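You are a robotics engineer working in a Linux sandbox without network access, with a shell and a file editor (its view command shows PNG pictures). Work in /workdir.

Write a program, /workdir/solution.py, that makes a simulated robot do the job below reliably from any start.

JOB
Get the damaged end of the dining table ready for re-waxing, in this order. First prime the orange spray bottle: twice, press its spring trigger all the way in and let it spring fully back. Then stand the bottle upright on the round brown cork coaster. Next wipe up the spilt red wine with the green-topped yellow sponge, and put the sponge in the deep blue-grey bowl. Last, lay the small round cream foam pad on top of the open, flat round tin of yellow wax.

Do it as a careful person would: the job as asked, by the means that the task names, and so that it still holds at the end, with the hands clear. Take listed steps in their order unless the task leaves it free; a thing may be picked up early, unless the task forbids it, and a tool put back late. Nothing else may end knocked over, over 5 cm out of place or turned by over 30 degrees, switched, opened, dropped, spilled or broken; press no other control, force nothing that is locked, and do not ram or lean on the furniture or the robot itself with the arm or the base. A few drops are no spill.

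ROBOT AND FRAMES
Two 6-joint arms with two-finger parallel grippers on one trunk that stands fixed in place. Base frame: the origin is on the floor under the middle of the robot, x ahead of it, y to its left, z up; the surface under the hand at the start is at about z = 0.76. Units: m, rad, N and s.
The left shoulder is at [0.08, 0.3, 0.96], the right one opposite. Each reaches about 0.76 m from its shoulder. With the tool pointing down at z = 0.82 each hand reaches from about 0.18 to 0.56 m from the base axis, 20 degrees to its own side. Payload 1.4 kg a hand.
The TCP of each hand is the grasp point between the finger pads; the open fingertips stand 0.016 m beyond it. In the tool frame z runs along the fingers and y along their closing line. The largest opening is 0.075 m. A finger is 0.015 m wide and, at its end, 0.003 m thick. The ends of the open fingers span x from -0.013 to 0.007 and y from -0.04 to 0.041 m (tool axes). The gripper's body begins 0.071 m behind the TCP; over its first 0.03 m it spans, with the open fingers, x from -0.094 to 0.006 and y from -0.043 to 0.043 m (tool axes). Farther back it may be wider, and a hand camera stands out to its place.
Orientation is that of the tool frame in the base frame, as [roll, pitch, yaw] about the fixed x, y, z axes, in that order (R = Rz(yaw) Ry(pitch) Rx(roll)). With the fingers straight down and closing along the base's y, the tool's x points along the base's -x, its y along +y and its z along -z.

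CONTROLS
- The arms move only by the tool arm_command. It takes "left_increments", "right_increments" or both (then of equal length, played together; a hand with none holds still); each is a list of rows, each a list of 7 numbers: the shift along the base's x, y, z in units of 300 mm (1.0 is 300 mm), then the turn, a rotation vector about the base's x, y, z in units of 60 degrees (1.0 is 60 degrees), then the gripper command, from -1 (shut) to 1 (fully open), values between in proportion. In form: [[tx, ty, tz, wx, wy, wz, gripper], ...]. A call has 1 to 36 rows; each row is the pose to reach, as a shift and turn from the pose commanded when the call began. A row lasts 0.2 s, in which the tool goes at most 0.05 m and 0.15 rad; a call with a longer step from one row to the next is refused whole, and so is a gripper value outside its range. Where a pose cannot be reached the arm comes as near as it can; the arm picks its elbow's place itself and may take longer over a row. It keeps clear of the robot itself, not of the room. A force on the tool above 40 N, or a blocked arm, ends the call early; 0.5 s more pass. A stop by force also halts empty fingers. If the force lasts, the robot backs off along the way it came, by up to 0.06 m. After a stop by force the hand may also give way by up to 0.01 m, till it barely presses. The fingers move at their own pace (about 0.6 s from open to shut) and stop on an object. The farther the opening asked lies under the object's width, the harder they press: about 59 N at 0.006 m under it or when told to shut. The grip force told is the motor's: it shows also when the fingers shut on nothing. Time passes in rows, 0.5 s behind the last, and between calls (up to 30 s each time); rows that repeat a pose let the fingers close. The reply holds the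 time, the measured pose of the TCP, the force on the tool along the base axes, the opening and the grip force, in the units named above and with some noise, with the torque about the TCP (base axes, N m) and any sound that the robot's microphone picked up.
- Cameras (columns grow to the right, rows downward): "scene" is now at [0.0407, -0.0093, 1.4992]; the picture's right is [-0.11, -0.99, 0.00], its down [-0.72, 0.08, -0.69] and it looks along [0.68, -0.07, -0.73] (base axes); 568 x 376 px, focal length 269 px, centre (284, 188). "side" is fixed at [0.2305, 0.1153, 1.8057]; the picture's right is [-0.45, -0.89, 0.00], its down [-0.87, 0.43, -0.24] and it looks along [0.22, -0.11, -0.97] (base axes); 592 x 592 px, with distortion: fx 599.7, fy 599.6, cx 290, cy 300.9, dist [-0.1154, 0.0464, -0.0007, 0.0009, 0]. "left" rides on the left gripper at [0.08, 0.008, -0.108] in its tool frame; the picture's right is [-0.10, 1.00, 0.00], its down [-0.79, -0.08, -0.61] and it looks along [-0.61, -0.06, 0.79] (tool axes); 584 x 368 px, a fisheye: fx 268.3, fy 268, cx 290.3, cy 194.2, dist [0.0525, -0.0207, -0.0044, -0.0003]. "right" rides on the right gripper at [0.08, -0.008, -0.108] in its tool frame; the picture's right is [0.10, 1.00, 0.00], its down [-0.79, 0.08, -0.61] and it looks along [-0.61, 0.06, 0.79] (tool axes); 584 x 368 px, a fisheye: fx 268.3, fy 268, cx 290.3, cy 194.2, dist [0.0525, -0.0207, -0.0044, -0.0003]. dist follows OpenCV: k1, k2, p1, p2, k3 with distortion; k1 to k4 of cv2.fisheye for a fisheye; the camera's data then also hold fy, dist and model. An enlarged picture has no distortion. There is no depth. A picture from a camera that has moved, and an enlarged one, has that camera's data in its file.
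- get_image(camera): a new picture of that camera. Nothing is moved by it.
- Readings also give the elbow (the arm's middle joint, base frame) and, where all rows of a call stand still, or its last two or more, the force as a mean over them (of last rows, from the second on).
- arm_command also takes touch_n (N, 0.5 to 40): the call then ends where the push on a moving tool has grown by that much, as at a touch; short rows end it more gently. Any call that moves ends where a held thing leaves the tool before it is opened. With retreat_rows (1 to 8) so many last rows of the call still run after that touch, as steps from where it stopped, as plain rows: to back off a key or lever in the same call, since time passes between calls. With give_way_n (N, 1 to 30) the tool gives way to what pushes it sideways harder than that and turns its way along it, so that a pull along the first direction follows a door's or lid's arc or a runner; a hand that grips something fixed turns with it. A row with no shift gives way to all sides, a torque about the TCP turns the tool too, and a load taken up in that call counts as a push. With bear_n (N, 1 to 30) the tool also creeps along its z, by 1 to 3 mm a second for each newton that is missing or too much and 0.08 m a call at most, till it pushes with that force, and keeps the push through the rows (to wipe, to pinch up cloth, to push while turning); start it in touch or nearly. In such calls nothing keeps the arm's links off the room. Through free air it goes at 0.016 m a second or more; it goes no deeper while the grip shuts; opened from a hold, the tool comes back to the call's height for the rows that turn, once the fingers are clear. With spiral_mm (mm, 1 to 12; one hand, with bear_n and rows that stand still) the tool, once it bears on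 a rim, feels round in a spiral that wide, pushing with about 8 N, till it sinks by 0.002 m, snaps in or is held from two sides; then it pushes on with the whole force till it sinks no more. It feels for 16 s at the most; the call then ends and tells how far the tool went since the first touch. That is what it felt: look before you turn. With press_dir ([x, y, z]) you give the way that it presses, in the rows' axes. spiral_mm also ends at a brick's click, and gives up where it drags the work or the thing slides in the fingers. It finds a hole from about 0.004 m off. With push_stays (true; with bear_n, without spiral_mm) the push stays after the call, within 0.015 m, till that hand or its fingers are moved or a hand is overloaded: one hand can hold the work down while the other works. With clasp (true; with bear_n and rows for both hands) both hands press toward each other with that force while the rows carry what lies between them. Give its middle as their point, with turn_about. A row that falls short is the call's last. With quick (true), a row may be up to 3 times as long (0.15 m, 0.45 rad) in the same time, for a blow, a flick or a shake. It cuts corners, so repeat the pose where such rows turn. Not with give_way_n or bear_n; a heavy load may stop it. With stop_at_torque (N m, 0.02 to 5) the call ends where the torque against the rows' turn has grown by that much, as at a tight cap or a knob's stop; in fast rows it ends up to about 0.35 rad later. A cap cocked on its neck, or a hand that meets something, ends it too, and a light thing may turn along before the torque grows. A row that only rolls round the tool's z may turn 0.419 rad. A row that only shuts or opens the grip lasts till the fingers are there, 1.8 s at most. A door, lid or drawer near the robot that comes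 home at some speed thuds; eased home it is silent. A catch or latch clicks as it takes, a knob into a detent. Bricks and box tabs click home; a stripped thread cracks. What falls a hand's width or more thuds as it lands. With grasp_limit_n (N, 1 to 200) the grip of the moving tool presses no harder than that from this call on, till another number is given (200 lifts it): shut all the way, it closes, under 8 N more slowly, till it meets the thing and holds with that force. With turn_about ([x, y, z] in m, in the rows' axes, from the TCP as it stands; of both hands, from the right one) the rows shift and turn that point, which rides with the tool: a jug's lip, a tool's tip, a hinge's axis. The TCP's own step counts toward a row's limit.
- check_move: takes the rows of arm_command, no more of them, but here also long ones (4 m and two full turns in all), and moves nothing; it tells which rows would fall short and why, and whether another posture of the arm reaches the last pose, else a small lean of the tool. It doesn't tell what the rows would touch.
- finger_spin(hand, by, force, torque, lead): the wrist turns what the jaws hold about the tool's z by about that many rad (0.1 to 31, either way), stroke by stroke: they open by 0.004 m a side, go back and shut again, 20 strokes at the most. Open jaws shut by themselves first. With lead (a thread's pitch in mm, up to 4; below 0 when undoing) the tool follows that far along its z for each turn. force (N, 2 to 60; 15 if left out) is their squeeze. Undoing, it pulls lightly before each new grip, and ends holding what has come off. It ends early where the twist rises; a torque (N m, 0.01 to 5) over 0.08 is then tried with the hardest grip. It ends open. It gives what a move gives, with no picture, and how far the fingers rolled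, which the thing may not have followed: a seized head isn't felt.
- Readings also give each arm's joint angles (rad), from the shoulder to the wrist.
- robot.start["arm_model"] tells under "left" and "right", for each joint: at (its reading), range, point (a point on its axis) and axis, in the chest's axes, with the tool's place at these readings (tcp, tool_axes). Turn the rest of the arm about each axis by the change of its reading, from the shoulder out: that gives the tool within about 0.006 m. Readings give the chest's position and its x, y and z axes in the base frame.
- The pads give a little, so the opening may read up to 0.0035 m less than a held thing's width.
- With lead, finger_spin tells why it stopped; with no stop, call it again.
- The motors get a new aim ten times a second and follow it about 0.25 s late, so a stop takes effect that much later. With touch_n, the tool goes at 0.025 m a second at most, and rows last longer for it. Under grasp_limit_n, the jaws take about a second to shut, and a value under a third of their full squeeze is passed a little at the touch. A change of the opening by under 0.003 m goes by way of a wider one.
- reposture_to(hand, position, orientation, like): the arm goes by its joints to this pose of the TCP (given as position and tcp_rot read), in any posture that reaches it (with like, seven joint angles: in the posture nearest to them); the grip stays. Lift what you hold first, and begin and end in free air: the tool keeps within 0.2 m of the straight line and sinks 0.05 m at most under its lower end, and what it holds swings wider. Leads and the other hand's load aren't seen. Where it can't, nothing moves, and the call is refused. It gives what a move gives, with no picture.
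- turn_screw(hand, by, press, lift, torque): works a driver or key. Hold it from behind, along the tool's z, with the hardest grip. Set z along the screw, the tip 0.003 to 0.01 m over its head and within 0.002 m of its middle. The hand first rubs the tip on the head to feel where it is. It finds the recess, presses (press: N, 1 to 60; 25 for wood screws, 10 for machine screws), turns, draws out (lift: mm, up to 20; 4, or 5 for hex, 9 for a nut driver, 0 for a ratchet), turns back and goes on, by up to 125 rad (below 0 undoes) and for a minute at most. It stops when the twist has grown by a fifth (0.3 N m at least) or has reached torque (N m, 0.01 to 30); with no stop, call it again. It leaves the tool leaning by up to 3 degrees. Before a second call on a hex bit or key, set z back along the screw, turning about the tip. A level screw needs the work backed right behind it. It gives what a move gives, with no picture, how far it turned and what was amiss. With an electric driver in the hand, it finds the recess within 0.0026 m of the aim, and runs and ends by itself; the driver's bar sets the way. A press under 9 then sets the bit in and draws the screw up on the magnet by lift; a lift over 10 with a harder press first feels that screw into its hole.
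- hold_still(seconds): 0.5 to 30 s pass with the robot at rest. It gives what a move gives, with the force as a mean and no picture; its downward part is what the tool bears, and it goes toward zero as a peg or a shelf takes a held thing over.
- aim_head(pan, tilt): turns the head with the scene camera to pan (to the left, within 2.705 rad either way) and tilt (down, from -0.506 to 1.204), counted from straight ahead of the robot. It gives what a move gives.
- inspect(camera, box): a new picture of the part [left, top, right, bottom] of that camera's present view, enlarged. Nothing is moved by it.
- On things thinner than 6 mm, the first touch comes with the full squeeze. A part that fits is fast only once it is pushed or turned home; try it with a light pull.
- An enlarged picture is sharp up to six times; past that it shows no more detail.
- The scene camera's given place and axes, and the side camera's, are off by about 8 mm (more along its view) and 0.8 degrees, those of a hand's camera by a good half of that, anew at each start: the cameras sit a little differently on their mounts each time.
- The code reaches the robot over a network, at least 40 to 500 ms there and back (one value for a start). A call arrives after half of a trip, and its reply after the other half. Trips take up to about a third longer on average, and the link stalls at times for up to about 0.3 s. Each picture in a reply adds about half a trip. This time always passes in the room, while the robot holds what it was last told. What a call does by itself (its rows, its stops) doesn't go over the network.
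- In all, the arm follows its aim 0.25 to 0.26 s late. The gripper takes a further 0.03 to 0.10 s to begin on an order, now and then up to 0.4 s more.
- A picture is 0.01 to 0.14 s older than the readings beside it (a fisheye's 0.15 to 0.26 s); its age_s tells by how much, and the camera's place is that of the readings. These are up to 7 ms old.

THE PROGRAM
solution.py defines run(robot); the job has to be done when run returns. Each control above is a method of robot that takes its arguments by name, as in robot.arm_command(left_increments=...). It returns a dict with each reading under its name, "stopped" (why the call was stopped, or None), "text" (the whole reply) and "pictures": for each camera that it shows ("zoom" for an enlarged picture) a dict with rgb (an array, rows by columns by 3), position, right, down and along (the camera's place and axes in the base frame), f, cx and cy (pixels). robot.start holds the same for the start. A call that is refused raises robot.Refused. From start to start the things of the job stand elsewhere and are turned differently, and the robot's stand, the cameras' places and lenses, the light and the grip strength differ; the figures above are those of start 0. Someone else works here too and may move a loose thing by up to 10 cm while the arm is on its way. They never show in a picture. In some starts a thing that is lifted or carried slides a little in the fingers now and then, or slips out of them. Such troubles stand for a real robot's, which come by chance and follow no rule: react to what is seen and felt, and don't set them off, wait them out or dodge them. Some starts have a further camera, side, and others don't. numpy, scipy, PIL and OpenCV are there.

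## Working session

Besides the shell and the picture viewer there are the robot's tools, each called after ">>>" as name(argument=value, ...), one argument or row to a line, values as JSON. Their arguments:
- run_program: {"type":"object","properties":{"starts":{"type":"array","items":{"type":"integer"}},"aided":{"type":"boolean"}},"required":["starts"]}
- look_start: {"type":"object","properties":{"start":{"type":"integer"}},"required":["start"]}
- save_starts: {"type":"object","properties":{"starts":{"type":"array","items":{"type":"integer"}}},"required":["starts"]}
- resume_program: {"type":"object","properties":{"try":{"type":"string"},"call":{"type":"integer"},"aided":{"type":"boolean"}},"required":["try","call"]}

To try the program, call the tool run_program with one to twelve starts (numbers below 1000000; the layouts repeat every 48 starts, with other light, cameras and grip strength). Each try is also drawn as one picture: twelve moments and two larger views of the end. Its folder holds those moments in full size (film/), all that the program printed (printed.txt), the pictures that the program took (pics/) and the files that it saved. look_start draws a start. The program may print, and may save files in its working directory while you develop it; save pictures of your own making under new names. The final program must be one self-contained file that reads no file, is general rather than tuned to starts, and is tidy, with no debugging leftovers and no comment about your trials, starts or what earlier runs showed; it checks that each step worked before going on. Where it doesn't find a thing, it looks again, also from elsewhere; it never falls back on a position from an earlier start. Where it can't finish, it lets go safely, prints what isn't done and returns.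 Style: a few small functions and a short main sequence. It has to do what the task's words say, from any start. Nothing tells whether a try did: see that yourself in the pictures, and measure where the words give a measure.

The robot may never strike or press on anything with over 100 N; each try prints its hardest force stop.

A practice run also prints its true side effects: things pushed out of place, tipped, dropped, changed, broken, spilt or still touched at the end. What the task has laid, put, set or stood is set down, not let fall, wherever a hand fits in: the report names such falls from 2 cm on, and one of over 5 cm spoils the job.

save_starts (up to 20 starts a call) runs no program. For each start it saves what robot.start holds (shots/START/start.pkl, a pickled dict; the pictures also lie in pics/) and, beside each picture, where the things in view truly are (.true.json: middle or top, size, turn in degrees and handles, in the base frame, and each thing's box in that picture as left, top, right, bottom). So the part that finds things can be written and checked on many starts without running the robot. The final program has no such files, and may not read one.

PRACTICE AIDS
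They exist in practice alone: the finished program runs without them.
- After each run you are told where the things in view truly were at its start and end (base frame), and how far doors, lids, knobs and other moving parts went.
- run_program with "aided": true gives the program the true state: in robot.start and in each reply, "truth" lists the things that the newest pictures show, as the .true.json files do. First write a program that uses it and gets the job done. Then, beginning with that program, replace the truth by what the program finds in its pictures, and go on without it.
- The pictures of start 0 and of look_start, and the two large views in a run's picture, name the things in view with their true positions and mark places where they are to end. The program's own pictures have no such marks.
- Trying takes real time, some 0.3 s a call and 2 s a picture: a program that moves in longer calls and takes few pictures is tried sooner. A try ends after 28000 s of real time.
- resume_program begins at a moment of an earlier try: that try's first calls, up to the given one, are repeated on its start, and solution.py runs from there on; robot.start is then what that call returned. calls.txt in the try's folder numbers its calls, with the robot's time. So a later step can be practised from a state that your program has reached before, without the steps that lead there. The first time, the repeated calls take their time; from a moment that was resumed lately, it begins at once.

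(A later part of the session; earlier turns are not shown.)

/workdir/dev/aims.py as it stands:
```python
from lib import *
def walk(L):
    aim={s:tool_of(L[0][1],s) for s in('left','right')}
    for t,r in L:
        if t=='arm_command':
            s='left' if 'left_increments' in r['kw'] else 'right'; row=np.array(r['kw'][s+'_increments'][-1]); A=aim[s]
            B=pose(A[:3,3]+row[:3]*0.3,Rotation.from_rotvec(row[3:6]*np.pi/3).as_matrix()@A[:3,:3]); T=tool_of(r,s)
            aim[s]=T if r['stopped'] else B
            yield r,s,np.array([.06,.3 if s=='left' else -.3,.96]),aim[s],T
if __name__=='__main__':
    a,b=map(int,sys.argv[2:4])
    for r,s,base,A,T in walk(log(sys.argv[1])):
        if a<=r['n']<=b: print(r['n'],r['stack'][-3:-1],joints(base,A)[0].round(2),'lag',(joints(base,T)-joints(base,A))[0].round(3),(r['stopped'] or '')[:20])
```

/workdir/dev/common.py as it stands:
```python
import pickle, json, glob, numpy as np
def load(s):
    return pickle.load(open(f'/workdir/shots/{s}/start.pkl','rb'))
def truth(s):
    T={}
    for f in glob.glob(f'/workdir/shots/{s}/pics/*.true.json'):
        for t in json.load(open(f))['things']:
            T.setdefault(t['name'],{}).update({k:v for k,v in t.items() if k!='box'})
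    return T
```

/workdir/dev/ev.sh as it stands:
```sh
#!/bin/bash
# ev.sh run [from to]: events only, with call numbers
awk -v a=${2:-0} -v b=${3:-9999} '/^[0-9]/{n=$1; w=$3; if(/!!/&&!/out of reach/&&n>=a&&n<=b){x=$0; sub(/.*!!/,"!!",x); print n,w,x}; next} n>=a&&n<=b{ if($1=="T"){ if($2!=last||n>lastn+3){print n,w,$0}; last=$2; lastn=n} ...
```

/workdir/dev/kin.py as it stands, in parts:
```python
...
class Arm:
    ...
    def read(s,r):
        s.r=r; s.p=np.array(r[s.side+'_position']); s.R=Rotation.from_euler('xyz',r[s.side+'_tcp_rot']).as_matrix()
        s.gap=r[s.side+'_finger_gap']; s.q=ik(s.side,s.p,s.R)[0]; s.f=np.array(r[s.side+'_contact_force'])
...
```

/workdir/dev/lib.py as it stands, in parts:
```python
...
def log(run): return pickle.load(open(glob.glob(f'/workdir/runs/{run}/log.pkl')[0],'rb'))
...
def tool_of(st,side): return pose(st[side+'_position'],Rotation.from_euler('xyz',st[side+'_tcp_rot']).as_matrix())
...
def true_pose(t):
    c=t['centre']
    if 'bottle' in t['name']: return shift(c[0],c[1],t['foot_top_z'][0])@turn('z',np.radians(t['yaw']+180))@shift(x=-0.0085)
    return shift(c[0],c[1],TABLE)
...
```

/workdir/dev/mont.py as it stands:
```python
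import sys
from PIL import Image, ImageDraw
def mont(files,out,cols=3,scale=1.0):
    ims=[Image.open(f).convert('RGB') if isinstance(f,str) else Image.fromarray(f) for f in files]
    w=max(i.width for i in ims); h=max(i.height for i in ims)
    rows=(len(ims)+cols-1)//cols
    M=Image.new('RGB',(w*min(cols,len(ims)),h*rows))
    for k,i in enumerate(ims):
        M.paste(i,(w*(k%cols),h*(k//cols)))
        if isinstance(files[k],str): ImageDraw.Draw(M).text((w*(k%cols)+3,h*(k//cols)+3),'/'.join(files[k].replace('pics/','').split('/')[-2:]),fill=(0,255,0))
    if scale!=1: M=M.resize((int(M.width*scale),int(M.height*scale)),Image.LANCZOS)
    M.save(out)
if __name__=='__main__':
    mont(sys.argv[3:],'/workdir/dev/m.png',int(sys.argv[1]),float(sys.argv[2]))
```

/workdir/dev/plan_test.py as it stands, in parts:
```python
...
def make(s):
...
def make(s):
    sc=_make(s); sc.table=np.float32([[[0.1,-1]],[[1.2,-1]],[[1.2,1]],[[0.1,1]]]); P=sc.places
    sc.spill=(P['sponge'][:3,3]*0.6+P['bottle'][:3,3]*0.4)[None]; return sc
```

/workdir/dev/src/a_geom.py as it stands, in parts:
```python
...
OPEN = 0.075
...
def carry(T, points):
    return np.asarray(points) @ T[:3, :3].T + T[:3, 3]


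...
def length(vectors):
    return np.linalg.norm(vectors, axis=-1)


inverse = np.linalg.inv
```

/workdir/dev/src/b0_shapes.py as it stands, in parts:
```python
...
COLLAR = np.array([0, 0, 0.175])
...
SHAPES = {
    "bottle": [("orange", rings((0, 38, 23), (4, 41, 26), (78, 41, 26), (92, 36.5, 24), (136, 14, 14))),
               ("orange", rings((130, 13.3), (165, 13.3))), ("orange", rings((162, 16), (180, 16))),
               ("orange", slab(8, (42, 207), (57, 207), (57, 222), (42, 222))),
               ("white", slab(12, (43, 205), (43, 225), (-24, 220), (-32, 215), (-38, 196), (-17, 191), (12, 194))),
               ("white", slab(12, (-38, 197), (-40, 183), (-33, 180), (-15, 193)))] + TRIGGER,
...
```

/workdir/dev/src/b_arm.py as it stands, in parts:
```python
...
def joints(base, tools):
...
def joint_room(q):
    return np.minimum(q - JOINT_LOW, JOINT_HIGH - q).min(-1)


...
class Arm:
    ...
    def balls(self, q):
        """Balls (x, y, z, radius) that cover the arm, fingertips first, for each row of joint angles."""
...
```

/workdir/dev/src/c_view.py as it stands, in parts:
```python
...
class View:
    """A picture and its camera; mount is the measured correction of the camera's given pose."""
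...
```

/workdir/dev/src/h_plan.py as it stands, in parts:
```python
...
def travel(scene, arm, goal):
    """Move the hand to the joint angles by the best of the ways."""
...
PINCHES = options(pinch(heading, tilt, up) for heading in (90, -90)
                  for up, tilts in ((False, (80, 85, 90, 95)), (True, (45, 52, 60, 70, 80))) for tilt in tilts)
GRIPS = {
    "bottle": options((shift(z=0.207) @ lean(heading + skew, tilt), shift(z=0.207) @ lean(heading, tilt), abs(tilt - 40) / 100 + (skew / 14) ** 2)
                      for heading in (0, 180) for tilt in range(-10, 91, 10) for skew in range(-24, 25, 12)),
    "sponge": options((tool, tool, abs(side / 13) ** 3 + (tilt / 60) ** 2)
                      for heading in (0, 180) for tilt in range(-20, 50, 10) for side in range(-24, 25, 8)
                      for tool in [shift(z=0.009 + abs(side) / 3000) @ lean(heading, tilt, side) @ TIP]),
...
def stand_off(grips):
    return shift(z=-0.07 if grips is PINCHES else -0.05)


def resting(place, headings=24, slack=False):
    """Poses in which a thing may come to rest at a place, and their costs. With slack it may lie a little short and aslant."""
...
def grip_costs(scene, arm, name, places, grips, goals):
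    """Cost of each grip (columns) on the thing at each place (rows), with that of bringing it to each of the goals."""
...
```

```bash
cd /workdir/dev; cat > jp.py <<'EOF'
from lib import *
import json
from PIL import Image
def load(run,n):
    f=glob.glob(f'/workdir/runs/{run}/pics/{n:03d}_*.json')[0]; j=json.load(open(f)); j['rgb']=np.array(Image.open(f[:-4]+'png').convert('RGB')); return j,f[:-5].split('_')[-1]
def cam_in_tool(L,side):
    s=L[0][1]; return inverse(tool_of(s,side))@View(s['pictures'][side]).given
if __name__=='__main__':
    L=log(sys.argv[2])
    for n in map(int,sys.argv[3:]):
        j,side=load(sys.argv[1],n); T=View(j).given@inverse(cam_in_tool(L,side))
        print(n,T[:3,3],joints(np.array([.06,.3 if side=='left' else -.3,.96]),T)[0])
EOF
cat ../runs/033_start268/pics/052_left.json; echo; python3 jp.py 033_start268 034_start268 52 62 68 73;  python3 jp.py 033_start272 034_start272 53 63 69 73 79 86 93 101; python3 aims.py 034_start272 44 97; sed -n '/^86 /,/^97 /p' ../runs/034_start272/trace.txt | cut -c1-160
```

```text
{"position": [0.3534, 0.2485, 0.8398], "right": [-0.1094, 0.9818, 0.155], "down": [-0.5286, -0.1894, 0.8274], "along": [0.8417, 0.0086, 0.5398], "f": 268.3, "cx": 290.3, "cy": 194.2, "fy": 268.0, "dist": [0.0525, -0.0207, -0.0044, -0.0003], "model": "fisheye", "age_s": 0.161}
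52 [0.467 0.25  0.911] [-0.288  0.304  2.739 -1.386 -0.41   0.025]
62 [0.456 0.257 0.854] [-0.281  0.525  2.754 -1.527 -0.411  0.05 ]
68 [0.515 0.254 0.922] [-0.231  0.456  2.573 -1.482 -0.353  0.038]
73 [0.516 0.253 0.924] [-0.229  0.454  2.573 -1.489 -0.345  0.038]
53 [ 0.311 -0.049  0.951] [-1.321  0.682  1.421  1.158 -0.904  1.333]
63 [ 0.34  -0.032  0.93 ] [-1.246  0.686  1.518  1.031 -0.931  1.486]
69 [ 0.365 -0.024  0.91 ] [-1.177  0.707  1.547  0.911 -0.901  1.582]
73 [ 0.366 -0.025  0.912] [-1.177  0.707  1.537  0.921 -0.901  1.582]
79 [ 0.366 -0.024  0.912] [-1.175  0.71   1.532  0.939 -0.898  1.59 ]
86 [ 0.369 -0.03   0.913] [-1.176  0.728  1.492  0.949 -0.897  1.583]
93 [ 0.37  -0.033  0.918] [-1.174  0.731  1.459  0.98  -0.888  1.581]
101 [ 0.37  -0.035  0.924] [-1.173  0.732  1.424  1.021 -0.873  1.584]
45 ['close_in', 'settle'] [-1.31  0.69  1.44  1.15 -0.9   1.35] lag [-0.003 -0.01  -0.011  0.004 -0.005 -0.008] 
46 ['reach_for', 'close_in'] [-1.31  0.69  1.44  1.15 -0.9   1.35] lag [-0.003 -0.007 -0.014  0.008 -0.005 -0.011] 
48 ['close_in', 'settle'] [-1.24  0.69  1.54  1.01 -0.94  1.49] lag [-0.005 -0.007 -0.003 -0.003  0.011  0.   ] 
49 ['close_in', 'settle'] [-1.24  0.68  1.53  1.02 -0.94  1.49] lag [-0.004  0.003 -0.001 -0.005  0.008 -0.003] 
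50 ['close_in', 'settle'] [-1.24  0.68  1.52  1.03 -0.94  1.49] lag [-0.005  0.006  0.007 -0.005  0.008 -0.004] 
51 ['close_in', 'settle'] [-1.24  0.67  1.53  1.01 -0.95  1.48] lag [-0.004  0.01  -0.001 -0.007  0.009  0.005] 
52 ['reach_for', 'close_in'] [-1.24  0.67  1.53  1.01 -0.95  1.48] lag [-0.003  0.009  0.002 -0.009  0.009  0.006] 
54 ['close_in', 'settle'] [-1.17  0.7   1.56  0.9  -0.92  1.58] lag [-0.007 -0.005  0.    -0.001 -0.011 -0.006] 
55 ['close_in', 'settle'] [-1.17  0.71  1.57  0.87 -0.92  1.58] lag [-0.003 -0.017  0.    -0.001 -0.007  0.001] 
56 ['close_in', 'settle'] [-1.18  0.72  1.57  0.86 -0.92  1.57] lag [-0.001 -0.016 -0.     0.001 -0.007  0.002] 
57 ['press', 'straddle'] [-1.18  0.72  1.57  0.86 -0.92  1.57] lag [-0.001 -0.018  0.003 -0.003 -0.007  0.006] 
59 ['straddle', 'settle'] [-1.18  0.71  1.56  0.88 -0.92  1.57] lag [-0.    -0.011  0.01  -0.008 -0.007  0.004] 
60 ['straddle', 'settle'] [-1.18  0.71  1.55  0.89 -0.92  1.57] lag [ 0.001 -0.009  0.017 -0.014 -0.007  0.006] 
61 ['straddle', 'settle'] [-1.18  0.71  1.54  0.91 -0.92  1.57] lag [ 0.001 -0.01   0.019 -0.016 -0.007  0.007] 
62 ['press', 'straddle'] [-1.18  0.71  1.54  0.91 -0.92  1.57] lag [ 0.001 -0.01   0.019 -0.016 -0.007  0.007] 
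64 ['prime_bottle', 'press'] [-1.18  0.71  1.54  0.91 -0.92  1.57] lag [ 0.    -0.008  0.006  0.011 -0.003  0.013] 
65 ['prime_bottle', 'press'] [-1.18  0.71  1.54  0.91 -0.92  1.57] lag [ 0.    -0.008  0.006  0.011 -0.003  0.013] 
67 ['prime_bottle', 'press'] [-1.18  0.71  1.54  0.91 -0.92  1.57] lag [ 0.001 -0.007  0.004  0.004 -0.007  0.009] 
68 ['press', 'straddle'] [-1.18  0.71  1.54  0.91 -0.92  1.57] lag [ 0.001 -0.007  0.004  0.004 -0.007  0.009] 
70 ['straddle', 'settle'] [-1.18  0.73  1.49  0.93 -0.92  1.57] lag [ 0.    -0.007  0.006 -0.006 -0.007  0.003] 
71 ['press', 'straddle'] [-1.18  0.73  1.49  0.93 -0.92  1.57] lag [ 0.001 -0.007  0.008 -0.007 -0.007  0.004] 
73 ['straddle', 'settle'] [-1.18  0.73  1.48  0.95 -0.92  1.57] lag [ 0.001 -0.007  0.017 -0.013 -0.004  0.003] 
74 ['straddle', 'settle'] [-1.18  0.73  1.47  0.96 -0.92  1.57] lag [ 0.    -0.005  0.014 -0.013  0.001 -0.   ] 
75 ['straddle', 'settle'] [-1.18  0.73  1.46  0.96 -0.92  1.57] lag [ 0.    -0.002  0.009 -0.01   0.005 -0.003] 
76 ['press', 'straddle'] [-1.18  0.73  1.46  0.96 -0.92  1.57] lag [-0.    -0.003  0.012 -0.014  0.005 -0.001] 
78 ['straddle', 'settle'] [-1.18  0.72  1.45  0.98 -0.92  1.57] lag [-0.     0.     0.014 -0.013  0.012 -0.003] 
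79 ['straddle', 'settle'] [-1.18  0.72  1.44  0.98 -0.92  1.58] lag [-0.     0.002  0.012 -0.01   0.019 -0.004] 
80 ['straddle', 'settle'] [-1.17  0.72  1.44  0.99 -0.92  1.58] lag [-0.004  0.004  0.013 -0.01   0.019 -0.008] 
81 ['straddle', 'settle'] [-1.17  0.72  1.44  0.99 -0.92  1.58] lag [-0.003  0.005  0.014 -0.011  0.019 -0.009] 
82 ['prime_bottle', 'press'] [-1.17  0.72  1.44  0.99 -0.92  1.58] lag [-0.002  0.006  0.007  0.003  0.026 -0.006] 
83 ['prime_bottle', 'press'] [-1.17  0.72  1.44  0.99 -0.92  1.58] lag [-0.002  0.006  0.007  0.003  0.026 -0.006] 
85 ['prime_bottle', 'press'] [-1.17  0.72  1.44  0.99 -0.92  1.58] lag [-0.002  0.005  0.008 -0.003  0.024 -0.008] 
86 ['prime_bottle', 'straddle'] [-1.17  0.72  1.44  0.99 -0.92  1.58] lag [-0.002  0.005  0.008 -0.003  0.024 -0.008] 
88 ['straddle', 'settle'] [-1.17  0.74  1.42  0.99 -0.92  1.58] lag [-0.002 -0.006  0.007 -0.001  0.026 -0.009] 
89 ['straddle', 'settle'] [-1.17  0.74  1.43  0.98 -0.92  1.58] lag [-0.002 -0.012  0.004  0.005  0.024 -0.007] 
90 ['straddle', 'settle'] [-1.17  0.74  1.43  0.97 -0.92  1.58] lag [-0.002 -0.01  -0.008  0.021  0.019 -0.01 ] 
91 ['straddle', 'settle'] [-1.17  0.75  1.44  0.96 -0.92  1.58] lag [-0.002 -0.013 -0.009  0.023  0.016 -0.008] 
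92 ['straddle', 'settle'] [-1.17  0.75  1.44  0.95 -0.92  1.58] lag [-0.002 -0.013 -0.011  0.026  0.014 -0.007] 
93 ['straddle', 'settle'] [-1.17  0.75  1.45  0.95 -0.92  1.58] lag [-0.003 -0.009 -0.017  0.033  0.012 -0.01 ] 
94 ['prime_bottle', 'straddle'] [-1.17  0.75  1.45  0.95 -0.92  1.58] lag [-0.002 -0.008 -0.017  0.032  0.01  -0.01 ] 
96 ['achieve', 'prime_bottle'] [-1.3   0.75  1.28  1.29 -0.9   1.37] lag [ 0.005 -0.007  0.003 -0.004 -0.003  0.004] 
97 ['prime_bottle', 'park'] [-0.53 -0.47  1.71  0.32 -0.32  0.48] lag [-0.005  0.002 -0.003  0.006 -0.007  0.007] 
86 121.9 prime_bottle>straddle>track L n1 d[ 0. -0.  0.] p[ 0.371 -0.035  0.924] F[-1.3  0.6 -1.1] gap 0.0750/0.1 
87  straddle>track>view get_image camera=left
   # track bottle [-0.006 -0.006 -0.004] [ 3.  1. -8.] 0.632 0.782
   # straddle [ 0.004 -0.007 -0.003]
88 123.7 straddle>settle>line L n1 d[ 1.3 -3.3 -2.4] p[ 0.372 -0.038  0.927] F[-1.4  5.5  0. ] gap 0.0750/0.1 
      T bot [0.351, -0.036, 0.873] 102.0 1
89 124.6 straddle>settle>line L n1 d[-0.   0.1 -3.6] p[ 0.372 -0.038  0.926] F[-2.2  3.8  1. ] gap 0.0750/0.1 
90 125.4 straddle>settle>line L n1 d[-0.1  0.2 -3.5] p[ 0.373 -0.038  0.926] F[-2.   2.9  1.3] gap 0.0750/0.1 
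      T bot [0.35, -0.036, 0.873] 102.0 1
91 126.2 straddle>settle>line L n1 d[-0.2  0.2 -2.6] p[ 0.373 -0.038  0.925] F[-0.5 -0.2  2.2] gap 0.0750/0.0 
92 127.1 straddle>settle>line L n1 d[-0.3  0.  -1.9] p[ 0.373 -0.038  0.924] F[-0.9  0.9  1.8] gap 0.0750/0.0 
93 127.9 straddle>settle>line L n1 d[-0.3  0.1 -1.2] p[ 0.372 -0.039  0.923] F[-1.5  5.1  2.5] gap 0.0750/0.1 
94 128.7 prime_bottle>straddle>track L n1 d[ 0.  0. -0.] p[ 0.373 -0.038  0.923] F[-0.6  1.6  1.2] gap 0.0750/0.1 
95  straddle>track>view get_image camera=left
   # track bottle [-0.007 -0.003 -0.002] [ 3.  2. -7.] 0.459 0.776
   # straddle [ 0.001 -0.008 -0.002]
96 133.2 achieve>prime_bottle>line L n14 d[-52.  -18.6  43. ] p[ 0.324 -0.056  0.962] F[0.9 4.7 0. ] gap 0.0750/0.1 
      T bot [0.348, -0.035, 0.872] 102.0 0
   # travel 24 6.15 -0.002 0.017
97 141.3 prime_bottle>park>travel L n36 d[ 67.4 248.2 332.5] p[0.389 0.191 1.292] F[ 1.4 -0.8  3.9] gap 0.0750/0.1 
```

```bash
cd /workdir/dev; ls ../runs | tr '\n' ' '; echo; du -sh ../runs; cat > strd.py <<'EOF'
from lib import *
for d in sorted(glob.glob('/workdir/runs/'+sys.argv[1]+'/log.pkl')):
    L=pickle.load(open(d,'rb')); T=None; last=None; first=None
    if 'truth' not in L[0][1]: continue
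    print(d.split('/')[-2])
    for t,r in L:
        if isinstance(r,dict):
            last=r
            for x in r.get('truth',[]):
                if x['name']=='small spray bottle': T=x
        elif t=='track' and r[0]=='bottle' and 'prime_bottle' in last['stack'] and 'pick_up' not in last['stack']:
            name,side,place,seen,_=r
            tool=tool_of(last['state'],side); cam=View(last['pictures'][side]).given
            e=carry(seen,COLLAR)-carry(true_pose(T),COLLAR)
            sight=carry(seen,COLLAR)-cam[:3,3]; sight/=length(sight); y=tool[:3,1]; up=np.cross(sight,y); up*=np.sign(up[2])
            print('  ',last['n'],last['stack'][-3][:8],'z %.4f'%tool[2,3],'err along/side/up',np.round(1000*np.array([e@sight,e@y,e@up]),1),'ez %.1f'%(1000*e[2]),'sightz %.2f'%sight[2],T['yaw'],T.get('tilt'))
EOF
python3 strd.py '03[24]*'
```

```text
004_0 004_start0 005_0 005_start0 006_2 006_34 006_40 006_7 006_start2 006_start34 006_start40 006_start7 007_0 007_6 007_start0 007_start6 008_1 008_10 008_14 008_22 008_28 008_3 008_32 008_34 008_40 008_41 008_45 008_5 008_start1 008_start10 008_start14 008_start22 008_start28 008_start3 008_start32 008_start34 008_start40 008_start41 008_start45 008_start5 009_46 009_start46 010_2 010_4 010_46 010_start2 010_start4 010_start46 011_0 011_2 011_46 011_start0 011_start2 011_start46 012_1 012_30 012_32 012_35 012_40 012_5 012_start1 012_start30 012_start32 012_start35 012_start40 012_start5 013_101 013_102 013_126 013_128 013_131 013_97 013_start101 013_start102 013_start126 013_start128 013_start131 013_start97 014_101 014_start101 015_131 015_start131 016_101 016_144 016_145 016_147 016_151 016_152 016_153 016_154 016_155 016_157 016_start101 016_start144 016_start145 016_start147 016_start151 016_start152 016_start153 016_start154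 016_start155 016_start157 017_144 017_145 017_147 017_151 017_156 017_158 017_159 017_160 017_start144 017_start145 017_start147 017_start151 017_start156 017_start158 017_start159 017_start160 018_145 018_147 018_156 018_start145 018_start147 018_start156 019_145 019_146 019_148 019_161 019_162 019_163 019_164 019_165 019_start145 019_start146 019_start148 019_start161 019_start162 019_start163 019_start164 019_start165 020_166 020_167 020_168 020_169 020_170 020_171 020_172 020_173 020_start166 020_start167 020_start168 020_start169 020_start170 020_start171 020_start172 020_start173 021_175 021_177 021_178 021_180 021_181 021_182 021_183 021_184 021_start175 021_start177 021_start178 021_start180 021_start181 021_start182 021_start183 021_start184 022_183 022_start183 023_183 023_start183 024_177 024_178 024_182 024_183 024_185 024_186 024_start177 024_start178 024_start182 024_start183 024_start185 024_start186 025_185 025_187 025_188 025_189 025_190 025_191 025_start185 025_start187 025_start188 025_start189 025_start190 025_start191 026_185 026_189 026_192 026_193 026_197 026_198 026_start185 026_start189 026_start192 026_start193 026_start197 026_start198 027_222 027_224 027_227 027_233 027_236 027_241 027_start222 027_start224 027_start227 027_start233 027_start236 027_start241 028_105678 028_216789 028_327890 028_50003 028_61234 028_72345 028_83456 028_94567 028_start105678 028_start216789 028_start327890 028_start50003 028_start61234 028_start72345 028_start83456 028_start94567 029_250 029_251 029_252 029_253 029_254 029_83456 029_start250 029_start251 029_start252 029_start253 029_start254 029_start83456 030_250 030_253 030_254 030_255 030_256 030_257 030_start250 030_start253 030_start254 030_start255 030_start256 030_start257 031_258 031_259 031_260 031_261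 031_262 031_263 031_264 031_265 031_266 031_267 031_start258 031_start259 031_start260 031_start261 031_start262 031_start263 031_start264 031_start265 031_start266 031_start267 032_105678 032_198 032_259 032_260 032_start105678 032_start198 032_start259 032_start260 033_start268 033_start269 033_start270 033_start271 033_start272 033_start273 033_start274 033_start275 033_start276 033_start277 033_start278 033_start279 034_start268 034_start272 034_start273 
18G	../runs
032_105678
   47 close_in z 0.9111 err along/side/up [ 10.1   6.6 -11.3] ez -6.8 sightz 0.40 26.0 0
   51 close_in z 0.9013 err along/side/up [  8.9   6.8 -11.9] ez -6.6 sightz 0.48 26.0 0
   57 straddle z 0.8936 err along/side/up [  3.7   7.  -12. ] ez -7.9 sightz 0.60 22.0 1
   61 straddle z 0.8982 err along/side/up [  3.8   7.  -12.2] ez -8.6 sightz 0.57 20.0 1
   67 straddle z 0.9002 err along/side/up [  3.3   6.4 -10.8] ez -7.4 sightz 0.58 14.0 2
   71 straddle z 0.9000 err along/side/up [  2.5   7.  -11.6] ez -8.7 sightz 0.58 14.0 2
   77 straddle z 0.8993 err along/side/up [  4.7   6.2 -12. ] ez -7.5 sightz 0.58 14.0 2
   83 straddle z 0.8943 err along/side/up [  0.8   6.9 -11.5] ez -9.1 sightz 0.61 14.0 1
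   91 straddle z 0.8907 err along/side/up [  3.2   8.3 -12.4] ez -8.5 sightz 0.62 16.0 1
032_198
   46 close_in z 0.9486 err along/side/up [ 1.3  6.5 -0.3] ez -1.4 sightz -0.81 7.0 0
   50 close_in z 0.9372 err along/side/up [0.6 6.9 0.7] ez -0.9 sightz -0.82 7.0 0
   53 straddle z 0.9205 err along/side/up [-0.8  7.9  1. ] ez -0.1 sightz -0.86 7.0 0
   59 straddle z 0.9282 err along/side/up [-2.1  7.3  0.6] ez 0.8 sightz -0.88 7.0 0
   65 straddle z 0.9298 err along/side/up [-2.   7.1  0.3] ez 0.7 sightz -0.88 7.0 0
   71 straddle z 0.9299 err along/side/up [-1.9  6.6 -0.2] ez 0.6 sightz -0.89 6.0 0
   75 straddle z 0.9227 err along/side/up [-2.1  7.4  0.6] ez 0.7 sightz -0.87 6.0 0
032_259
   50 close_in z 0.9095 err along/side/up [ 5.8 -1.1  2.9] ez 5.4 sightz 0.52 -69.0 0
   54 close_in z 0.9140 err along/side/up [6.4 0.5 3.5] ez 6.4 sightz 0.52 -69.0 0
   58 straddle z 0.9125 err along/side/up [5.4 0.4 1.7] ez 4.7 sightz 0.61 -67.0 1
   66 straddle z 0.9126 err along/side/up [5.8 0.5 3.3] ez 6.2 sightz 0.61 -64.0 1
   74 straddle z 0.9199 err along/side/up [3.7 0.6 4. ] ez 5.4 sightz 0.57 -59.0 2
   83 straddle z 0.9181 err along/side/up [3.2 0.6 4.8] ez 5.8 sightz 0.59 -55.0 0
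   89 straddle z 0.9191 err along/side/up [1.5 0.7 4.6] ez 4.6 sightz 0.59 -53.0 0
   97 straddle z 0.9087 err along/side/up [0.3 0.3 3.7] ez 3.1 sightz 0.63 -52.0 0
032_260
   46 close_in z 0.9073 err along/side/up [10.3  4.9  6. ] ez 11.3 sightz 0.59 -16.0 0
   50 close_in z 0.9198 err along/side/up [10.3  7.3  5.4] ez 11.6 sightz 0.60 -16.0 0
   54 straddle z 0.9190 err along/side/up [9.2 7.9 3.9] ez 10.6 sightz 0.70 -16.0 0
   62 straddle z 0.9297 err along/side/up [8.8 8.3 6.1] ez 11.9 sightz 0.66 -12.0 2
   70 straddle z 0.9288 err along/side/up [8.7 6.3 5.9] ez 11.3 sightz 0.69 -12.0 2
   79 straddle z 0.9260 err along/side/up [6.  6.5 7.6] ez 10.4 sightz 0.73 -5.0 0
   85 straddle z 0.9256 err along/side/up [12.2  5.1  4.5] ez 12.7 sightz 0.72 -1.0 0
   91 straddle z 0.9238 err along/side/up [10.5  6.3  4.2] ez 11.5 sightz 0.74 0.0 0
   96 straddle z 0.9214 err along/side/up [9.9 7.3 4.5] ez 11.4 sightz 0.75 0.0 0
032_start105678
   47 close_in z 0.9111 err along/side/up [ 10.1   6.6 -11.3] ez -6.8 sightz 0.40 26.0 0
   51 close_in z 0.9013 err along/side/up [  8.9   6.8 -11.9] ez -6.6 sightz 0.48 26.0 0
   57 straddle z 0.8936 err along/side/up [  3.7   7.  -12. ] ez -7.9 sightz 0.60 22.0 1
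   61 straddle z 0.8982 err along/side/up [  3.8   7.  -12.2] ez -8.6 sightz 0.57 20.0 1
   67 straddle z 0.9002 err along/side/up [  3.3   6.4 -10.8] ez -7.4 sightz 0.58 14.0 2
   71 straddle z 0.9000 err along/side/up [  2.5   7.  -11.6] ez -8.7 sightz 0.58 14.0 2
   77 straddle z 0.8993 err along/side/up [  4.7   6.2 -12. ] ez -7.5 sightz 0.58 14.0 2
   83 straddle z 0.8943 err along/side/up [  0.8   6.9 -11.5] ez -9.1 sightz 0.61 14.0 1
   91 straddle z 0.8907 err along/side/up [  3.2   8.3 -12.4] ez -8.5 sightz 0.62 16.0 1
032_start198
   46 close_in z 0.9486 err along/side/up [ 1.3  6.5 -0.3] ez -1.4 sightz -0.81 7.0 0
   50 close_in z 0.9372 err along/side/up [0.6 6.9 0.7] ez -0.9 sightz -0.82 7.0 0
   53 straddle z 0.9205 err along/side/up [-0.8  7.9  1. ] ez -0.1 sightz -0.86 7.0 0
   59 straddle z 0.9282 err along/side/up [-2.1  7.3  0.6] ez 0.8 sightz -0.88 7.0 0
   65 straddle z 0.9298 err along/side/up [-2.   7.1  0.3] ez 0.7 sightz -0.88 7.0 0
   71 straddle z 0.9299 err along/side/up [-1.9  6.6 -0.2] ez 0.6 sightz -0.89 6.0 0
   75 straddle z 0.9227 err along/side/up [-2.1  7.4  0.6] ez 0.7 sightz -0.87 6.0 0
032_start259
   50 close_in z 0.9095 err along/side/up [ 5.8 -1.1  2.9] ez 5.4 sightz 0.52 -69.0 0
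   54 close_in z 0.9140 err along/side/up [6.4 0.5 3.5] ez 6.4 sightz 0.52 -69.0 0
   58 straddle z 0.9125 err along/side/up [5.4 0.4 1.7] ez 4.7 sightz 0.61 -67.0 1
   66 straddle z 0.9126 err along/side/up [5.8 0.5 3.3] ez 6.2 sightz 0.61 -64.0 1
   74 straddle z 0.9199 err along/side/up [3.7 0.6 4. ] ez 5.4 sightz 0.57 -59.0 2
   83 straddle z 0.9181 err along/side/up [3.2 0.6 4.8] ez 5.8 sightz 0.59 -55.0 0
   89 straddle z 0.9191 err along/side/up [1.5 0.7 4.6] ez 4.6 sightz 0.59 -53.0 0
   97 straddle z 0.9087 err along/side/up [0.3 0.3 3.7] ez 3.1 sightz 0.63 -52.0 0
032_start260
   46 close_in z 0.9073 err along/side/up [10.3  4.9  6. ] ez 11.3 sightz 0.59 -16.0 0
   50 close_in z 0.9198 err along/side/up [10.3  7.3  5.4] ez 11.6 sightz 0.60 -16.0 0
   54 straddle z 0.9190 err along/side/up [9.2 7.9 3.9] ez 10.6 sightz 0.70 -16.0 0
   62 straddle z 0.9297 err along/side/up [8.8 8.3 6.1] ez 11.9 sightz 0.66 -12.0 2
   70 straddle z 0.9288 err along/side/up [8.7 6.3 5.9] ez 11.3 sightz 0.69 -12.0 2
   79 straddle z 0.9260 err along/side/up [6.  6.5 7.6] ez 10.4 sightz 0.73 -5.0 0
   85 straddle z 0.9256 err along/side/up [12.2  5.1  4.5] ez 12.7 sightz 0.72 -1.0 0
   91 straddle z 0.9238 err along/side/up [10.5  6.3  4.2] ez 11.5 sightz 0.74 0.0 0
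   96 straddle z 0.9214 err along/side/up [9.9 7.3 4.5] ez 11.4 sightz 0.75 0.0 0
034_start268
   46 close_in z 0.9119 err along/side/up [-1.3  2.3 26.2] ez 20.1 sightz 0.61 -84.0 0
   49 close_in z 0.9237 err along/side/up [ 4.9  1.1 25.1] ez 23.1 sightz 0.60 -84.0 0
   52 straddle z 0.9224 err along/side/up [ 5.3  2.1 24.8] ez 20.6 sightz 0.75 -84.0 0
   60 straddle z 0.9286 err along/side/up [ 6.3  0.6 25. ] ez 22.2 sightz 0.70 -84.0 0
   65 straddle z 0.9326 err along/side/up [ 6.7 -1.  25.2] ez 22.9 sightz 0.68 -82.0 1
   72 straddle z 0.9354 err along/side/up [ 1.5  0.6 26.9] ez 20.4 sightz 0.69 -74.0 0
   78 straddle z 0.9315 err along/side/up [ 5.1  1.6 24.1] ez 21.0 sightz 0.70 -73.0 0
   84 straddle z 0.9312 err along/side/up [ 2.5  0.6 25.9] ez 20.0 sightz 0.71 -73.0 0
   88 straddle z 0.9271 err along/side/up [ 0.4  1.  27. ] ez 18.8 sightz 0.73 -73.0 0
034_start272
   47 close_in z 0.9506 err along/side/up [16.5 -4.3 11.8] ez -7.4 sightz -0.84 113.0 0
   53 close_in z 0.9300 err along/side/up [15.7 -2.5 11.6] ez -8.5 sightz -0.88 113.0 0
   58 straddle z 0.9105 err along/side/up [13.6 -0.7 11.8] ez -9.6 sightz -0.94 113.0 0
   63 straddle z 0.9137 err along/side/up [13.  -0.9 11.8] ez -9.1 sightz -0.94 113.0 0
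   69 straddle z 0.9161 err along/side/up [ 9.6  1.2 11.2] ez -6.5 sightz -0.95 112.0 0
   72 straddle z 0.9173 err along/side/up [ 4.8  3.6 10.8] ez -2.5 sightz -0.95 112.0 0
   77 straddle z 0.9207 err along/side/up [ 0.7  4.7 10.4] ez 1.1 sightz -0.95 112.0 0
   87 straddle z 0.9245 err along/side/up [-1.3  4.5 11.1] ez 3.0 sightz -0.96 103.0 1
   95 straddle z 0.9227 err along/side/up [-1.3  5.7  9.8] ez 2.6 sightz -0.95 102.0 1
034_start273
```

```bash
cd /workdir/dev; df -h /workdir | tail -1; ls -la ../runs | sed -n 4,8p; cat plan_test.py; cat > strd2.py <<'EOF'
from lib import *
for d in sorted(glob.glob('/workdir/runs/0[23]*_start*/log.pkl')):
    if d.split('/')[-2][:3]<'024': continue
    L=pickle.load(open(d,'rb')); last=None; seq=[]
    for t,r in L:
        if isinstance(r,dict): last=r
        elif t=='track' and r[0]=='bottle' and 'prime_bottle' in last['stack'] and 'pick_up' not in last['stack']:
            name,side,place,seen,_=r
            tool=tool_of(last['state'],side); cam=View(last['pictures'][side]).given
            sight=carry(seen,COLLAR)-cam[:3,3]; sight/=length(sight)
            if 'close_in' in last['stack']: seq=[(carry(seen,COLLAR)[2],sight[2])]+seq[:1]
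            else: seq.append((carry(seen,COLLAR)[2],sight[2]))
    if len(seq)>2: print(d.split('/')[-2],'%.2f'%seq[2][1],np.round(1000*(np.array(seq)[1:,0]-seq[0][0])).astype(int))
EOF
python3 strd2.py
```

```text
/dev/vda        252G   21G   62G  25% /
lrwxrwxrwx   1 agent agent    10 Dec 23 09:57 004_0 -> 004_start0
drwxr-xr-x   4 agent agent  4096 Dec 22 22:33 004_start0
lrwxrwxrwx   1 agent agent    10 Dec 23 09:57 005_0 -> 005_start0
drwxr-xr-x   4 agent agent  4096 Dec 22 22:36 005_start0
lrwxrwxrwx   1 agent agent    10 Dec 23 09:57 006_2 -> 006_start2
exec(open('lib.py').read())
from common import load,truth
class R: pass
def make(s):
    r=R(); r.start=load(s); T=truth(s); sc=Scene(r)
    for a in sc.arms: a.q=REST; a.tool=a.aim=frames(a.base,REST)[3][0]
    cl=[]
    for N,t in T.items():
        if 'top' in t: t.setdefault('centre',t['top'])
        if N in NAMES.values():
            n=[k for k in NAMES if NAMES[k]==N][0]; P=true_pose(t)
            if n=='sponge':
                c=np.array(t['corners'])[:,:2]; e=max([c[1]-c[0],c[2]-c[1]],key=length); P=P@turn('z',np.arctan2(e[1],e[0]))
            sc.places[n]=P
        elif 'size' in t and 'foot_top_z' in t and t['foot_top_z'][1]>0.775:
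            cl.append(carry(shift(*t['centre'][:2])@turn('z',np.radians(t['yaw'])),rings((t['foot_top_z'][1]*1e3,t['size'][0]*500,t['size'][1]*500))))
    sc.clutter=np.vstack(cl); return sc
_make=make
def make(s):
    sc=_make(s); sc.table=np.float32([[[0.1,-1]],[[1.2,-1]],[[1.2,1]],[[0.1,1]]]); P=sc.places
    sc.spill=(P['sponge'][:3,3]*0.6+P['bottle'][:3,3]*0.4)[None]; return sc
024_start177 0.68 [-2 -1  0  0  0 -1 -2]
024_start178 0.73 [-4 -5 -5 -5 -5 -6]
024_start182 -0.95 [ 0 -1  0 -1 -1 -1 -1]
024_start183 -0.92 [0 1 1 1 1 1 1]
024_start186 0.71 [1 1 2 2 2 1]
025_start185 -0.89 [ 1 -1 -1 -1 -1 -1 -1 -1  0  0]
025_start187 -0.91 [0 1 1 1 1 1 1]
025_start188 -0.90 [ 0 -1  0 -1 -1 -1 -1]
025_start189 -0.90 [ 0 -1 -1 -1 -1 -1]
025_start190 0.75 [ 0 -1  0  0  1 -1 -1]
025_start191 0.70 [ 0  1  0  0  2 -1]
026_start185 -0.90 [0 0 0 0 0 0]
026_start189 -0.88 [0 0 0 0 0 0 0]
026_start192 0.66 [0 1 0 0 1 1 0 1]
026_start193 0.62 [ 0  0  0  0  0 -1  1]
026_start197 0.69 [-1 -1 -1 -1  0 -1 -1 -1 -1 -1]
026_start198 -0.86 [-1  2  2  1  2  1  1]
027_start222 0.62 [ 1 -1 -1 -1 -2 -2 -2]
027_start224 -0.94 [ 1  0  0 -1  0 -1  0]
027_start227 0.77 [-2 -1  0  0  0  0  0]
027_start233 -0.91 [ 0 -1  0  0  0  0]
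027_start236 -0.88 [ 0  0  0  0  0  0 -1]
027_start241 0.63 [0 0 1 1 0 0 1 0 0]
028_start105678 0.60 [-1 -1 -2 -2 -1 -3 -3]
028_start216789 -0.94 [-1  1  2  2  2  2  2]
028_start327890 -0.96 [ 0 -1  0 -1 -1  0]
028_start50003 0.75 [ 0 -1  0  0  1  1  0  0]
028_start61234 0.74 [-4 -3 -2 -4 -4 -5 -5 -4]
028_start72345 0.76 [ 0 -1  1  0  1  0 -1]
028_start83456 -0.94 [ 1 -1  0 -1  0 -1 -1]
028_start94567 0.61 [-2 -1 -1 -1  0 -1]
029_start250 -0.94 [0 0 1 0 0 0 0]
029_start251 0.75 [ 0 -1  0  0  0 -1]
029_start252 0.74 [ 0 -1  1  0  1  0  0 -1]
029_start253 -0.88 [0 0 0 1 0 0 0]
029_start254 0.73 [-2 -1 -1 -1  0  0 -1]
029_start83456 -0.94 [1 0 3 5 3 6 7 5 4 1]
030_start250 -0.94 [0 0 1 2 1 0]
030_start253 0.79 [-2 -3 -3 -3 -2 -3 -2]
030_start254 0.74 [-2 -1  0 -1  0 -1 -1]
030_start255 -0.95 [ 0 -1  0  0 -1 -1 -1]
030_start257 -0.86 [ 0 -1 -1 -1 -1 -1 -1]
031_start258 0.76 [ 1 -2  0 -1 -1 -2 -1]
031_start259 0.62 [ 0 -1  0  1  0 -1  0 -1 -2]
031_start260 0.70 [-1 -1  0  0  0  1  2]
031_start261 -0.93 [-1  2  2  2  2  2]
031_start262 -0.95 [0 1 1 1 0 1 0]
031_start263 -0.93 [-1 -1 -1  0 -1 -1 -2]
031_start264 -0.88 [0 1 1 1 1 1 2]
031_start265 0.79 [-2 -2 -1 -1 -1 -1 -1]
031_start266 0.67 [-2 -2  0 -1 -1  0 -1]
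031_start267 0.65 [-1 -1 -1  0  0 -1  0 -1 -1 -2]
032_start105678 0.60 [ 0 -1 -2 -1 -2 -1 -3 -2]
032_start198 -0.86 [-1  1  2  2  2  2]
032_start259 0.61 [-1 -2  0 -1 -1 -2 -3]
032_start260 0.70 [ 0 -1  0  0 -1  1  0  0]
034_start268 0.75 [-3 -3 -1  0 -3 -2 -3 -4]
034_start272 -0.94 [ 1 -1 -1  2  6 10 12 11]
```

```bash
cd /workdir/dev; cp -r src src_ctx7; cat > route1.py <<'EOF'
exec(open('plan_test.py').read())
def btree(sc):
    P=sc.places['bottle']; pts=[]
    for _,p in SHAPES['bottle']:
        pts+= [(p[::2,None]*w+p[1::2]*(1-w)).reshape(-1,3) for w in (0,.25,.5,.75,1)]
    return cKDTree(carry(P,np.unique(np.round(np.vstack(pts)/0.003),axis=0)*0.003))
def bclear(t,arm,q):
    b=arm.balls(q); d=t.query(b[...,:3])[0]-b[...,3]; return d.min(1),d.argmin(1)
if __name__=='__main__':
  import time
  for s in range(int(sys.argv[1]),48,int(sys.argv[2])):
    sc=make(s); t=btree(sc); place=sc.places['bottle']; out='%2d'%s
    for a in sc.arms: a.gap=OPEN
    for grips,goals in ((PINCHES,()),(GRIPS['bottle'],[resting(sc.places['coaster'][:3,3])])):
        d=np.array([grip_costs(sc,a,'bottle',place[None],grips,goals) for a in sc.arms])[:,0]
        if d.min()>8: out+=' | %50s'%''; continue
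        w,k=np.unravel_index(d.argmin(),d.shape); arm=sc.arms[w]; goal=joints(arm.base,place@grips[0][k]@stand_off(grips))[0]
        got=[]; arm.play=lambda p: got.append(p); t0=time.process_time()
        travel(sc,arm,goal); c,b=bclear(t,arm,joints(arm.base,got[0]))
        out+=' | %s k%3d cost %.1f room %.2f end %2.0f min %2.0f ball %2d %.1fs'%(arm.side[0],k,d.min(),joint_room(joints(arm.base,place@grips[0][k]))[0],c[-1]*1e3,c.min()*1e3,b[c.argmin()],time.process_time()-t0)
    print(out,flush=True)
EOF
(python3 route1.py 0 2 > f0.txt & python3 route1.py 1 2 > f1.txt; wait); sort -n f0.txt f1.txt
```

```text
 0 | l k  9 cost 1.8 room 0.30 end 41 min 37 ball  1 0.2s | l k 26 cost 1.0 room 0.30 end 22 min 22 ball  1 0.2s
 1 | r k 10 cost 1.0 room 0.18 end 42 min 41 ball  1 0.2s | l k 82 cost 0.0 room 0.98 end 27 min 27 ball  1 0.2s
 2 |                                                    | l k 26 cost 0.8 room 0.37 end 22 min 22 ball  1 0.2s
 3 |                                                    | l k 28 cost 1.1 room 0.28 end 22 min 22 ball  0 0.2s
 4 |                                                    | l k 72 cost 0.6 room 0.23 end 33 min 33 ball  1 0.1s
 5 | r k 11 cost 0.3 room 0.46 end 42 min 38 ball  1 0.2s | l k 97 cost 0.3 room 0.61 end 21 min 20 ball  0 0.2s
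 6 | l k  6 cost 0.0 room 0.33 end 35 min 35 ball  1 0.2s | l k 82 cost 0.0 room 0.95 end 27 min 27 ball  0 0.1s
 7 | r k 10 cost 0.8 room 0.37 end 42 min 39 ball  1 0.2s | l k 87 cost 0.2 room 0.39 end 23 min 23 ball  1 0.2s
 8 | l k 15 cost 0.0 room 0.37 end 35 min 35 ball  0 0.2s | l k 27 cost 0.0 room 0.79 end 25 min 25 ball  1 0.2s
 9 | r k 12 cost 0.0 room 0.44 end 41 min 41 ball  1 0.2s | l k 82 cost 0.0 room 0.86 end 27 min 27 ball  1 0.1s
10 | l k  5 cost 1.5 room 0.42 end 30 min 30 ball  1 0.2s | l k 27 cost 0.0 room 0.92 end 25 min 25 ball  0 0.2s
11 | r k  3 cost 0.0 room 0.52 end 41 min 41 ball  0 0.2s | l k 27 cost 0.0 room 0.95 end 25 min 25 ball  0 0.2s
12 | r k  3 cost 0.1 room 0.37 end 41 min 41 ball  0 0.2s | l k 32 cost 0.1 room 0.80 end 23 min 23 ball  1 0.2s
13 |                                                    | l k 82 cost 0.1 room 0.38 end 27 min 27 ball  0 0.2s
14 | r k  3 cost 0.1 room 0.39 end 41 min 39 ball  0 0.2s | l k 33 cost 0.8 room 0.45 end 19 min 19 ball  0 0.2s
15 | l k 14 cost 0.1 room 0.52 end 30 min 30 ball  0 0.2s | l k 27 cost 0.0 room 0.78 end 25 min 25 ball  0 0.2s
16 | r k  2 cost 0.2 room 0.38 end 42 min 38 ball  0 0.2s | l k 27 cost 0.0 room 0.76 end 25 min 25 ball  0 0.1s
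17 | r k  3 cost 0.0 room 0.61 end 41 min 39 ball  0 0.2s | l k 32 cost 0.1 room 1.05 end 23 min 23 ball  0 0.1s
18 | r k  3 cost 0.0 room 0.45 end 41 min 41 ball  0 0.2s | l k 27 cost 0.0 room 0.84 end 25 min 25 ball  1 0.1s
19 | r k 10 cost 0.7 room 0.51 end 42 min 38 ball  1 0.2s | l k 87 cost 0.1 room 0.55 end 23 min 23 ball  1 0.2s
20 | r k 11 cost 0.2 room 0.42 end 42 min 42 ball  1 0.2s | l k 82 cost 0.0 room 0.79 end 27 min 27 ball  0 0.1s
21 | l k 14 cost 0.5 room 0.09 end 30 min 30 ball  0 0.2s | l k 82 cost 0.0 room 0.88 end 27 min 27 ball  1 0.1s
22 | r k  5 cost 0.2 room 0.49 end 30 min 30 ball  1 0.2s | l k 72 cost 0.6 room 0.23 end 33 min 33 ball  1 0.2s
23 | l k 14 cost 0.5 room 0.09 end 30 min 30 ball  0 0.2s | l k 32 cost 0.1 room 0.90 end 23 min 23 ball  1 0.1s
24 |                                                    | l k 77 cost 0.4 room 0.27 end 30 min 30 ball  0 0.2s
25 |                                                    | l k 82 cost 0.3 room 0.28 end 27 min 27 ball  1 0.2s
26 | r k 10 cost 1.3 room 0.14 end 42 min 39 ball  1 0.3s | l k 83 cost 1.1 room 0.30 end 19 min 19 ball  0 0.2s
27 | r k  1 cost 0.7 room 0.57 end 42 min 39 ball  0 0.3s | l k 27 cost 0.0 room 0.48 end 25 min 25 ball  0 0.2s
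28 | l k 10 cost 0.9 room 0.21 end 42 min 41 ball  1 0.2s | l k 83 cost 0.8 room 0.38 end 19 min 19 ball  0 0.2s
29 |                                                    | l k 82 cost 0.1 room 0.39 end 27 min 27 ball  1 0.2s
30 | l k  0 cost 1.9 room 0.20 end 41 min 41 ball  0 0.2s | l k 82 cost 0.0 room 0.83 end 27 min 27 ball  1 0.1s
31 | r k 11 cost 0.2 room 0.42 end 42 min 42 ball  1 0.3s | l k 82 cost 0.0 room 0.85 end 27 min 27 ball  1 0.2s
32 | l k  5 cost 0.2 room 0.51 end 30 min 30 ball  1 0.2s | l k 27 cost 0.0 room 0.99 end 25 min 25 ball  1 0.2s
33 | r k 10 cost 1.3 room 0.34 end 42 min 24 ball  0 0.3s | l k 87 cost 0.1 room 0.52 end 23 min 23 ball  0 0.2s
34 | l k 11 cost 0.4 room 0.21 end 42 min 41 ball  1 0.2s | l k 51 cost 1.4 room 0.34 end 14 min 14 ball  1 0.2s
35 | r k 12 cost 0.1 room 0.32 end 41 min 41 ball  1 0.2s | l k 82 cost 0.0 room 0.82 end 27 min 27 ball  0 0.1s
36 | r k  5 cost 0.4 room 0.11 end 30 min 30 ball  1 0.3s | l k 27 cost 0.0 room 0.72 end 25 min 25 ball  1 0.2s
37 | r k  1 cost 0.8 room 0.51 end 42 min 30 ball  0 0.3s | l k 27 cost 0.0 room 0.49 end 25 min 25 ball  0 0.2s
38 | r k 10 cost 5.7 room 0.34 end 42 min 20 ball  0 0.3s | l k 82 cost 0.0 room 0.76 end 27 min 27 ball  1 0.2s
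39 | l k 15 cost 0.0 room 0.37 end 35 min 35 ball  0 0.2s | l k 82 cost 0.0 room 0.83 end 27 min 27 ball  0 0.2s
40 |                                                    | r k 17 cost 0.6 room 0.24 end 31 min 31 ball  1 0.3s
41 |                                                    | l k 82 cost 0.2 room 0.35 end 27 min 27 ball  0 0.3s
42 | r k  3 cost 0.0 room 0.47 end 41 min 41 ball  0 0.2s | l k 27 cost 0.0 room 0.74 end 25 min 25 ball  0 0.1s
43 | r k  4 cost 3.2 room 0.00 end 24 min 24 ball  1 0.3s | l k 27 cost 0.2 room 0.35 end 25 min 25 ball  1 0.2s
44 |                                                    | l k 82 cost 0.4 room 0.26 end 27 min 27 ball  1 0.2s
45 |                                                    | l k 28 cost 0.9 room 0.34 end 22 min 22 ball  0 0.2s
46 | l k 15 cost 0.1 room 0.17 end 35 min 35 ball  0 0.2s | l k 82 cost 0.0 room 0.91 end 27 min 27 ball  0 0.2s
47 | l k  1 cost 1.2 room 0.17 end 42 min 41 ball  0 0.2s | l k 87 cost 0.4 room 0.31 end 23 min 23 ball  0 0.2s
```

```bash
cd /workdir/dev; ./ev.sh 034_start268 135 205 | head -70; grep -n -i "fall\|drop" ../runs/034_start268/*.txt | head -3; sed -n '/^185 /,/^200 /p' ../runs/034_start268/trace.txt | cut -c1-170
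```

```text
137 # direct [3.874 3.2]
137 # relay 2.506 [.502 .015 .76]
137 # grip sponge right 30 [[.564 .857 1.385 .605 -.235 -1.044]]
142 # moved sponge [.003 . -.]
144 # track sponge [-.001 .01 .009] [-. -2. -2.] .638 1.0
150 # track sponge [-.001 .001 -.001] [1. -2. .] .691 1.0
154 wipe_spill>pick_up>jaws T spo [.485, -.027, .777] .794
158 # bring 1.337 [[.798 1.264 .602 .929 -.146 -.772]] [-.003 .011 .008]
159 # scrub [.469 .114 .76] [.035 .044 .035] [-.045 -.04 .] [.035 .035 .]
163 # bring .665 [[.598 .777 1.396 .655 -.211 -.964]] [-.003 .011 .008]
167 # wine left 0 .0
167 # bring 2.214 [[.254 .538 1.848 .531 -.303 -1.307]] [-.003 .011 .008]
171 # moved bowl [-. . .]
173 # track bowl [.007 -.007 -.002] [1. -3. -.] .962 .492
174 hover_home>settle>line T spo [.46, -.186, .907] .927
181 withdraw>park>travel !! ['heard: thud']
181 withdraw>park>travel T bowl [.457, -.183, .803] -11.0 0
187 # at home sponge .02
193 # at home pad .138
196 # direct [.564 16.828]
196 # grip pad left 451 [[-.456 1.205 .905 .247 -.026 -.026]]
201 # moved pad [. . .]
204 # track pad [.009 -.019 .015] [-4. -6. -.] .709 .925
185 296.5 find><genexpr>>look_toward aim_head pan=-0.35 tilt=1.02
186  <genexpr>>look_toward>view get_image camera=scene
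187  examine>close_up>view inspect camera=scene box=[240.56 130.59 320.89 214.26]
   # search bowl [ 0.457 -0.183  0.83 ] [ 0.457 -0.183  0.76 ] 0.8 1.0 True
   # at home sponge 0.02
188 298.4 find><genexpr>>look_toward aim_head pan=0.02 tilt=0.88
189  <genexpr>>look_toward>view get_image camera=scene
190  examine>close_up>view inspect camera=scene box=[257.87 162.18 304.76 204.87]
   # search pad [0.648 0.016 0.783] [0.648 0.016 0.761] 0.984 1.0 False
191 300.2 find><genexpr>>look_toward aim_head pan=0.21 tilt=0.86
192  <genexpr>>look_toward>view get_image camera=scene
193  examine>close_up>view inspect camera=scene box=[256.79 159.72 307.91 209.48]
   # search tin [0.664 0.153 0.778] [0.664 0.153 0.757] 0.981 1.0 False
   # at home pad 0.138
194 301.9 find><genexpr>>look_toward aim_head pan=0.02 tilt=0.88
195  <genexpr>>look_toward>view get_image camera=scene
196  examine>close_up>view inspect camera=scene box=[258.59 161.92 305.5  204.66]
   # search pad [0.648 0.016 0.783] [0.648 0.016 0.761] 0.968 1.0 False
   # direct [ 0.564 16.828]
   # grip pad left 451 [[-0.456  1.205  0.905  0.247 -0.026 -0.026]]
   # travel 0 3.906 -0.006 0.021
197 312.2 pick_up>reach_for>travel L n36 d[ 298.7 -267.2 -588.5] p[0.612 0.034 0.822] F[-1.9  2.4  1.3] gap 0.0750/0.0 
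198 313.4 reach_for>displacement>look_toward aim_head pan=0.02 tilt=0.88
199  displacement>look_toward>view get_image camera=scene
200  examine>close_up>view inspect camera=scene box=[258.59 161.87 305.48 204.6 ]
```

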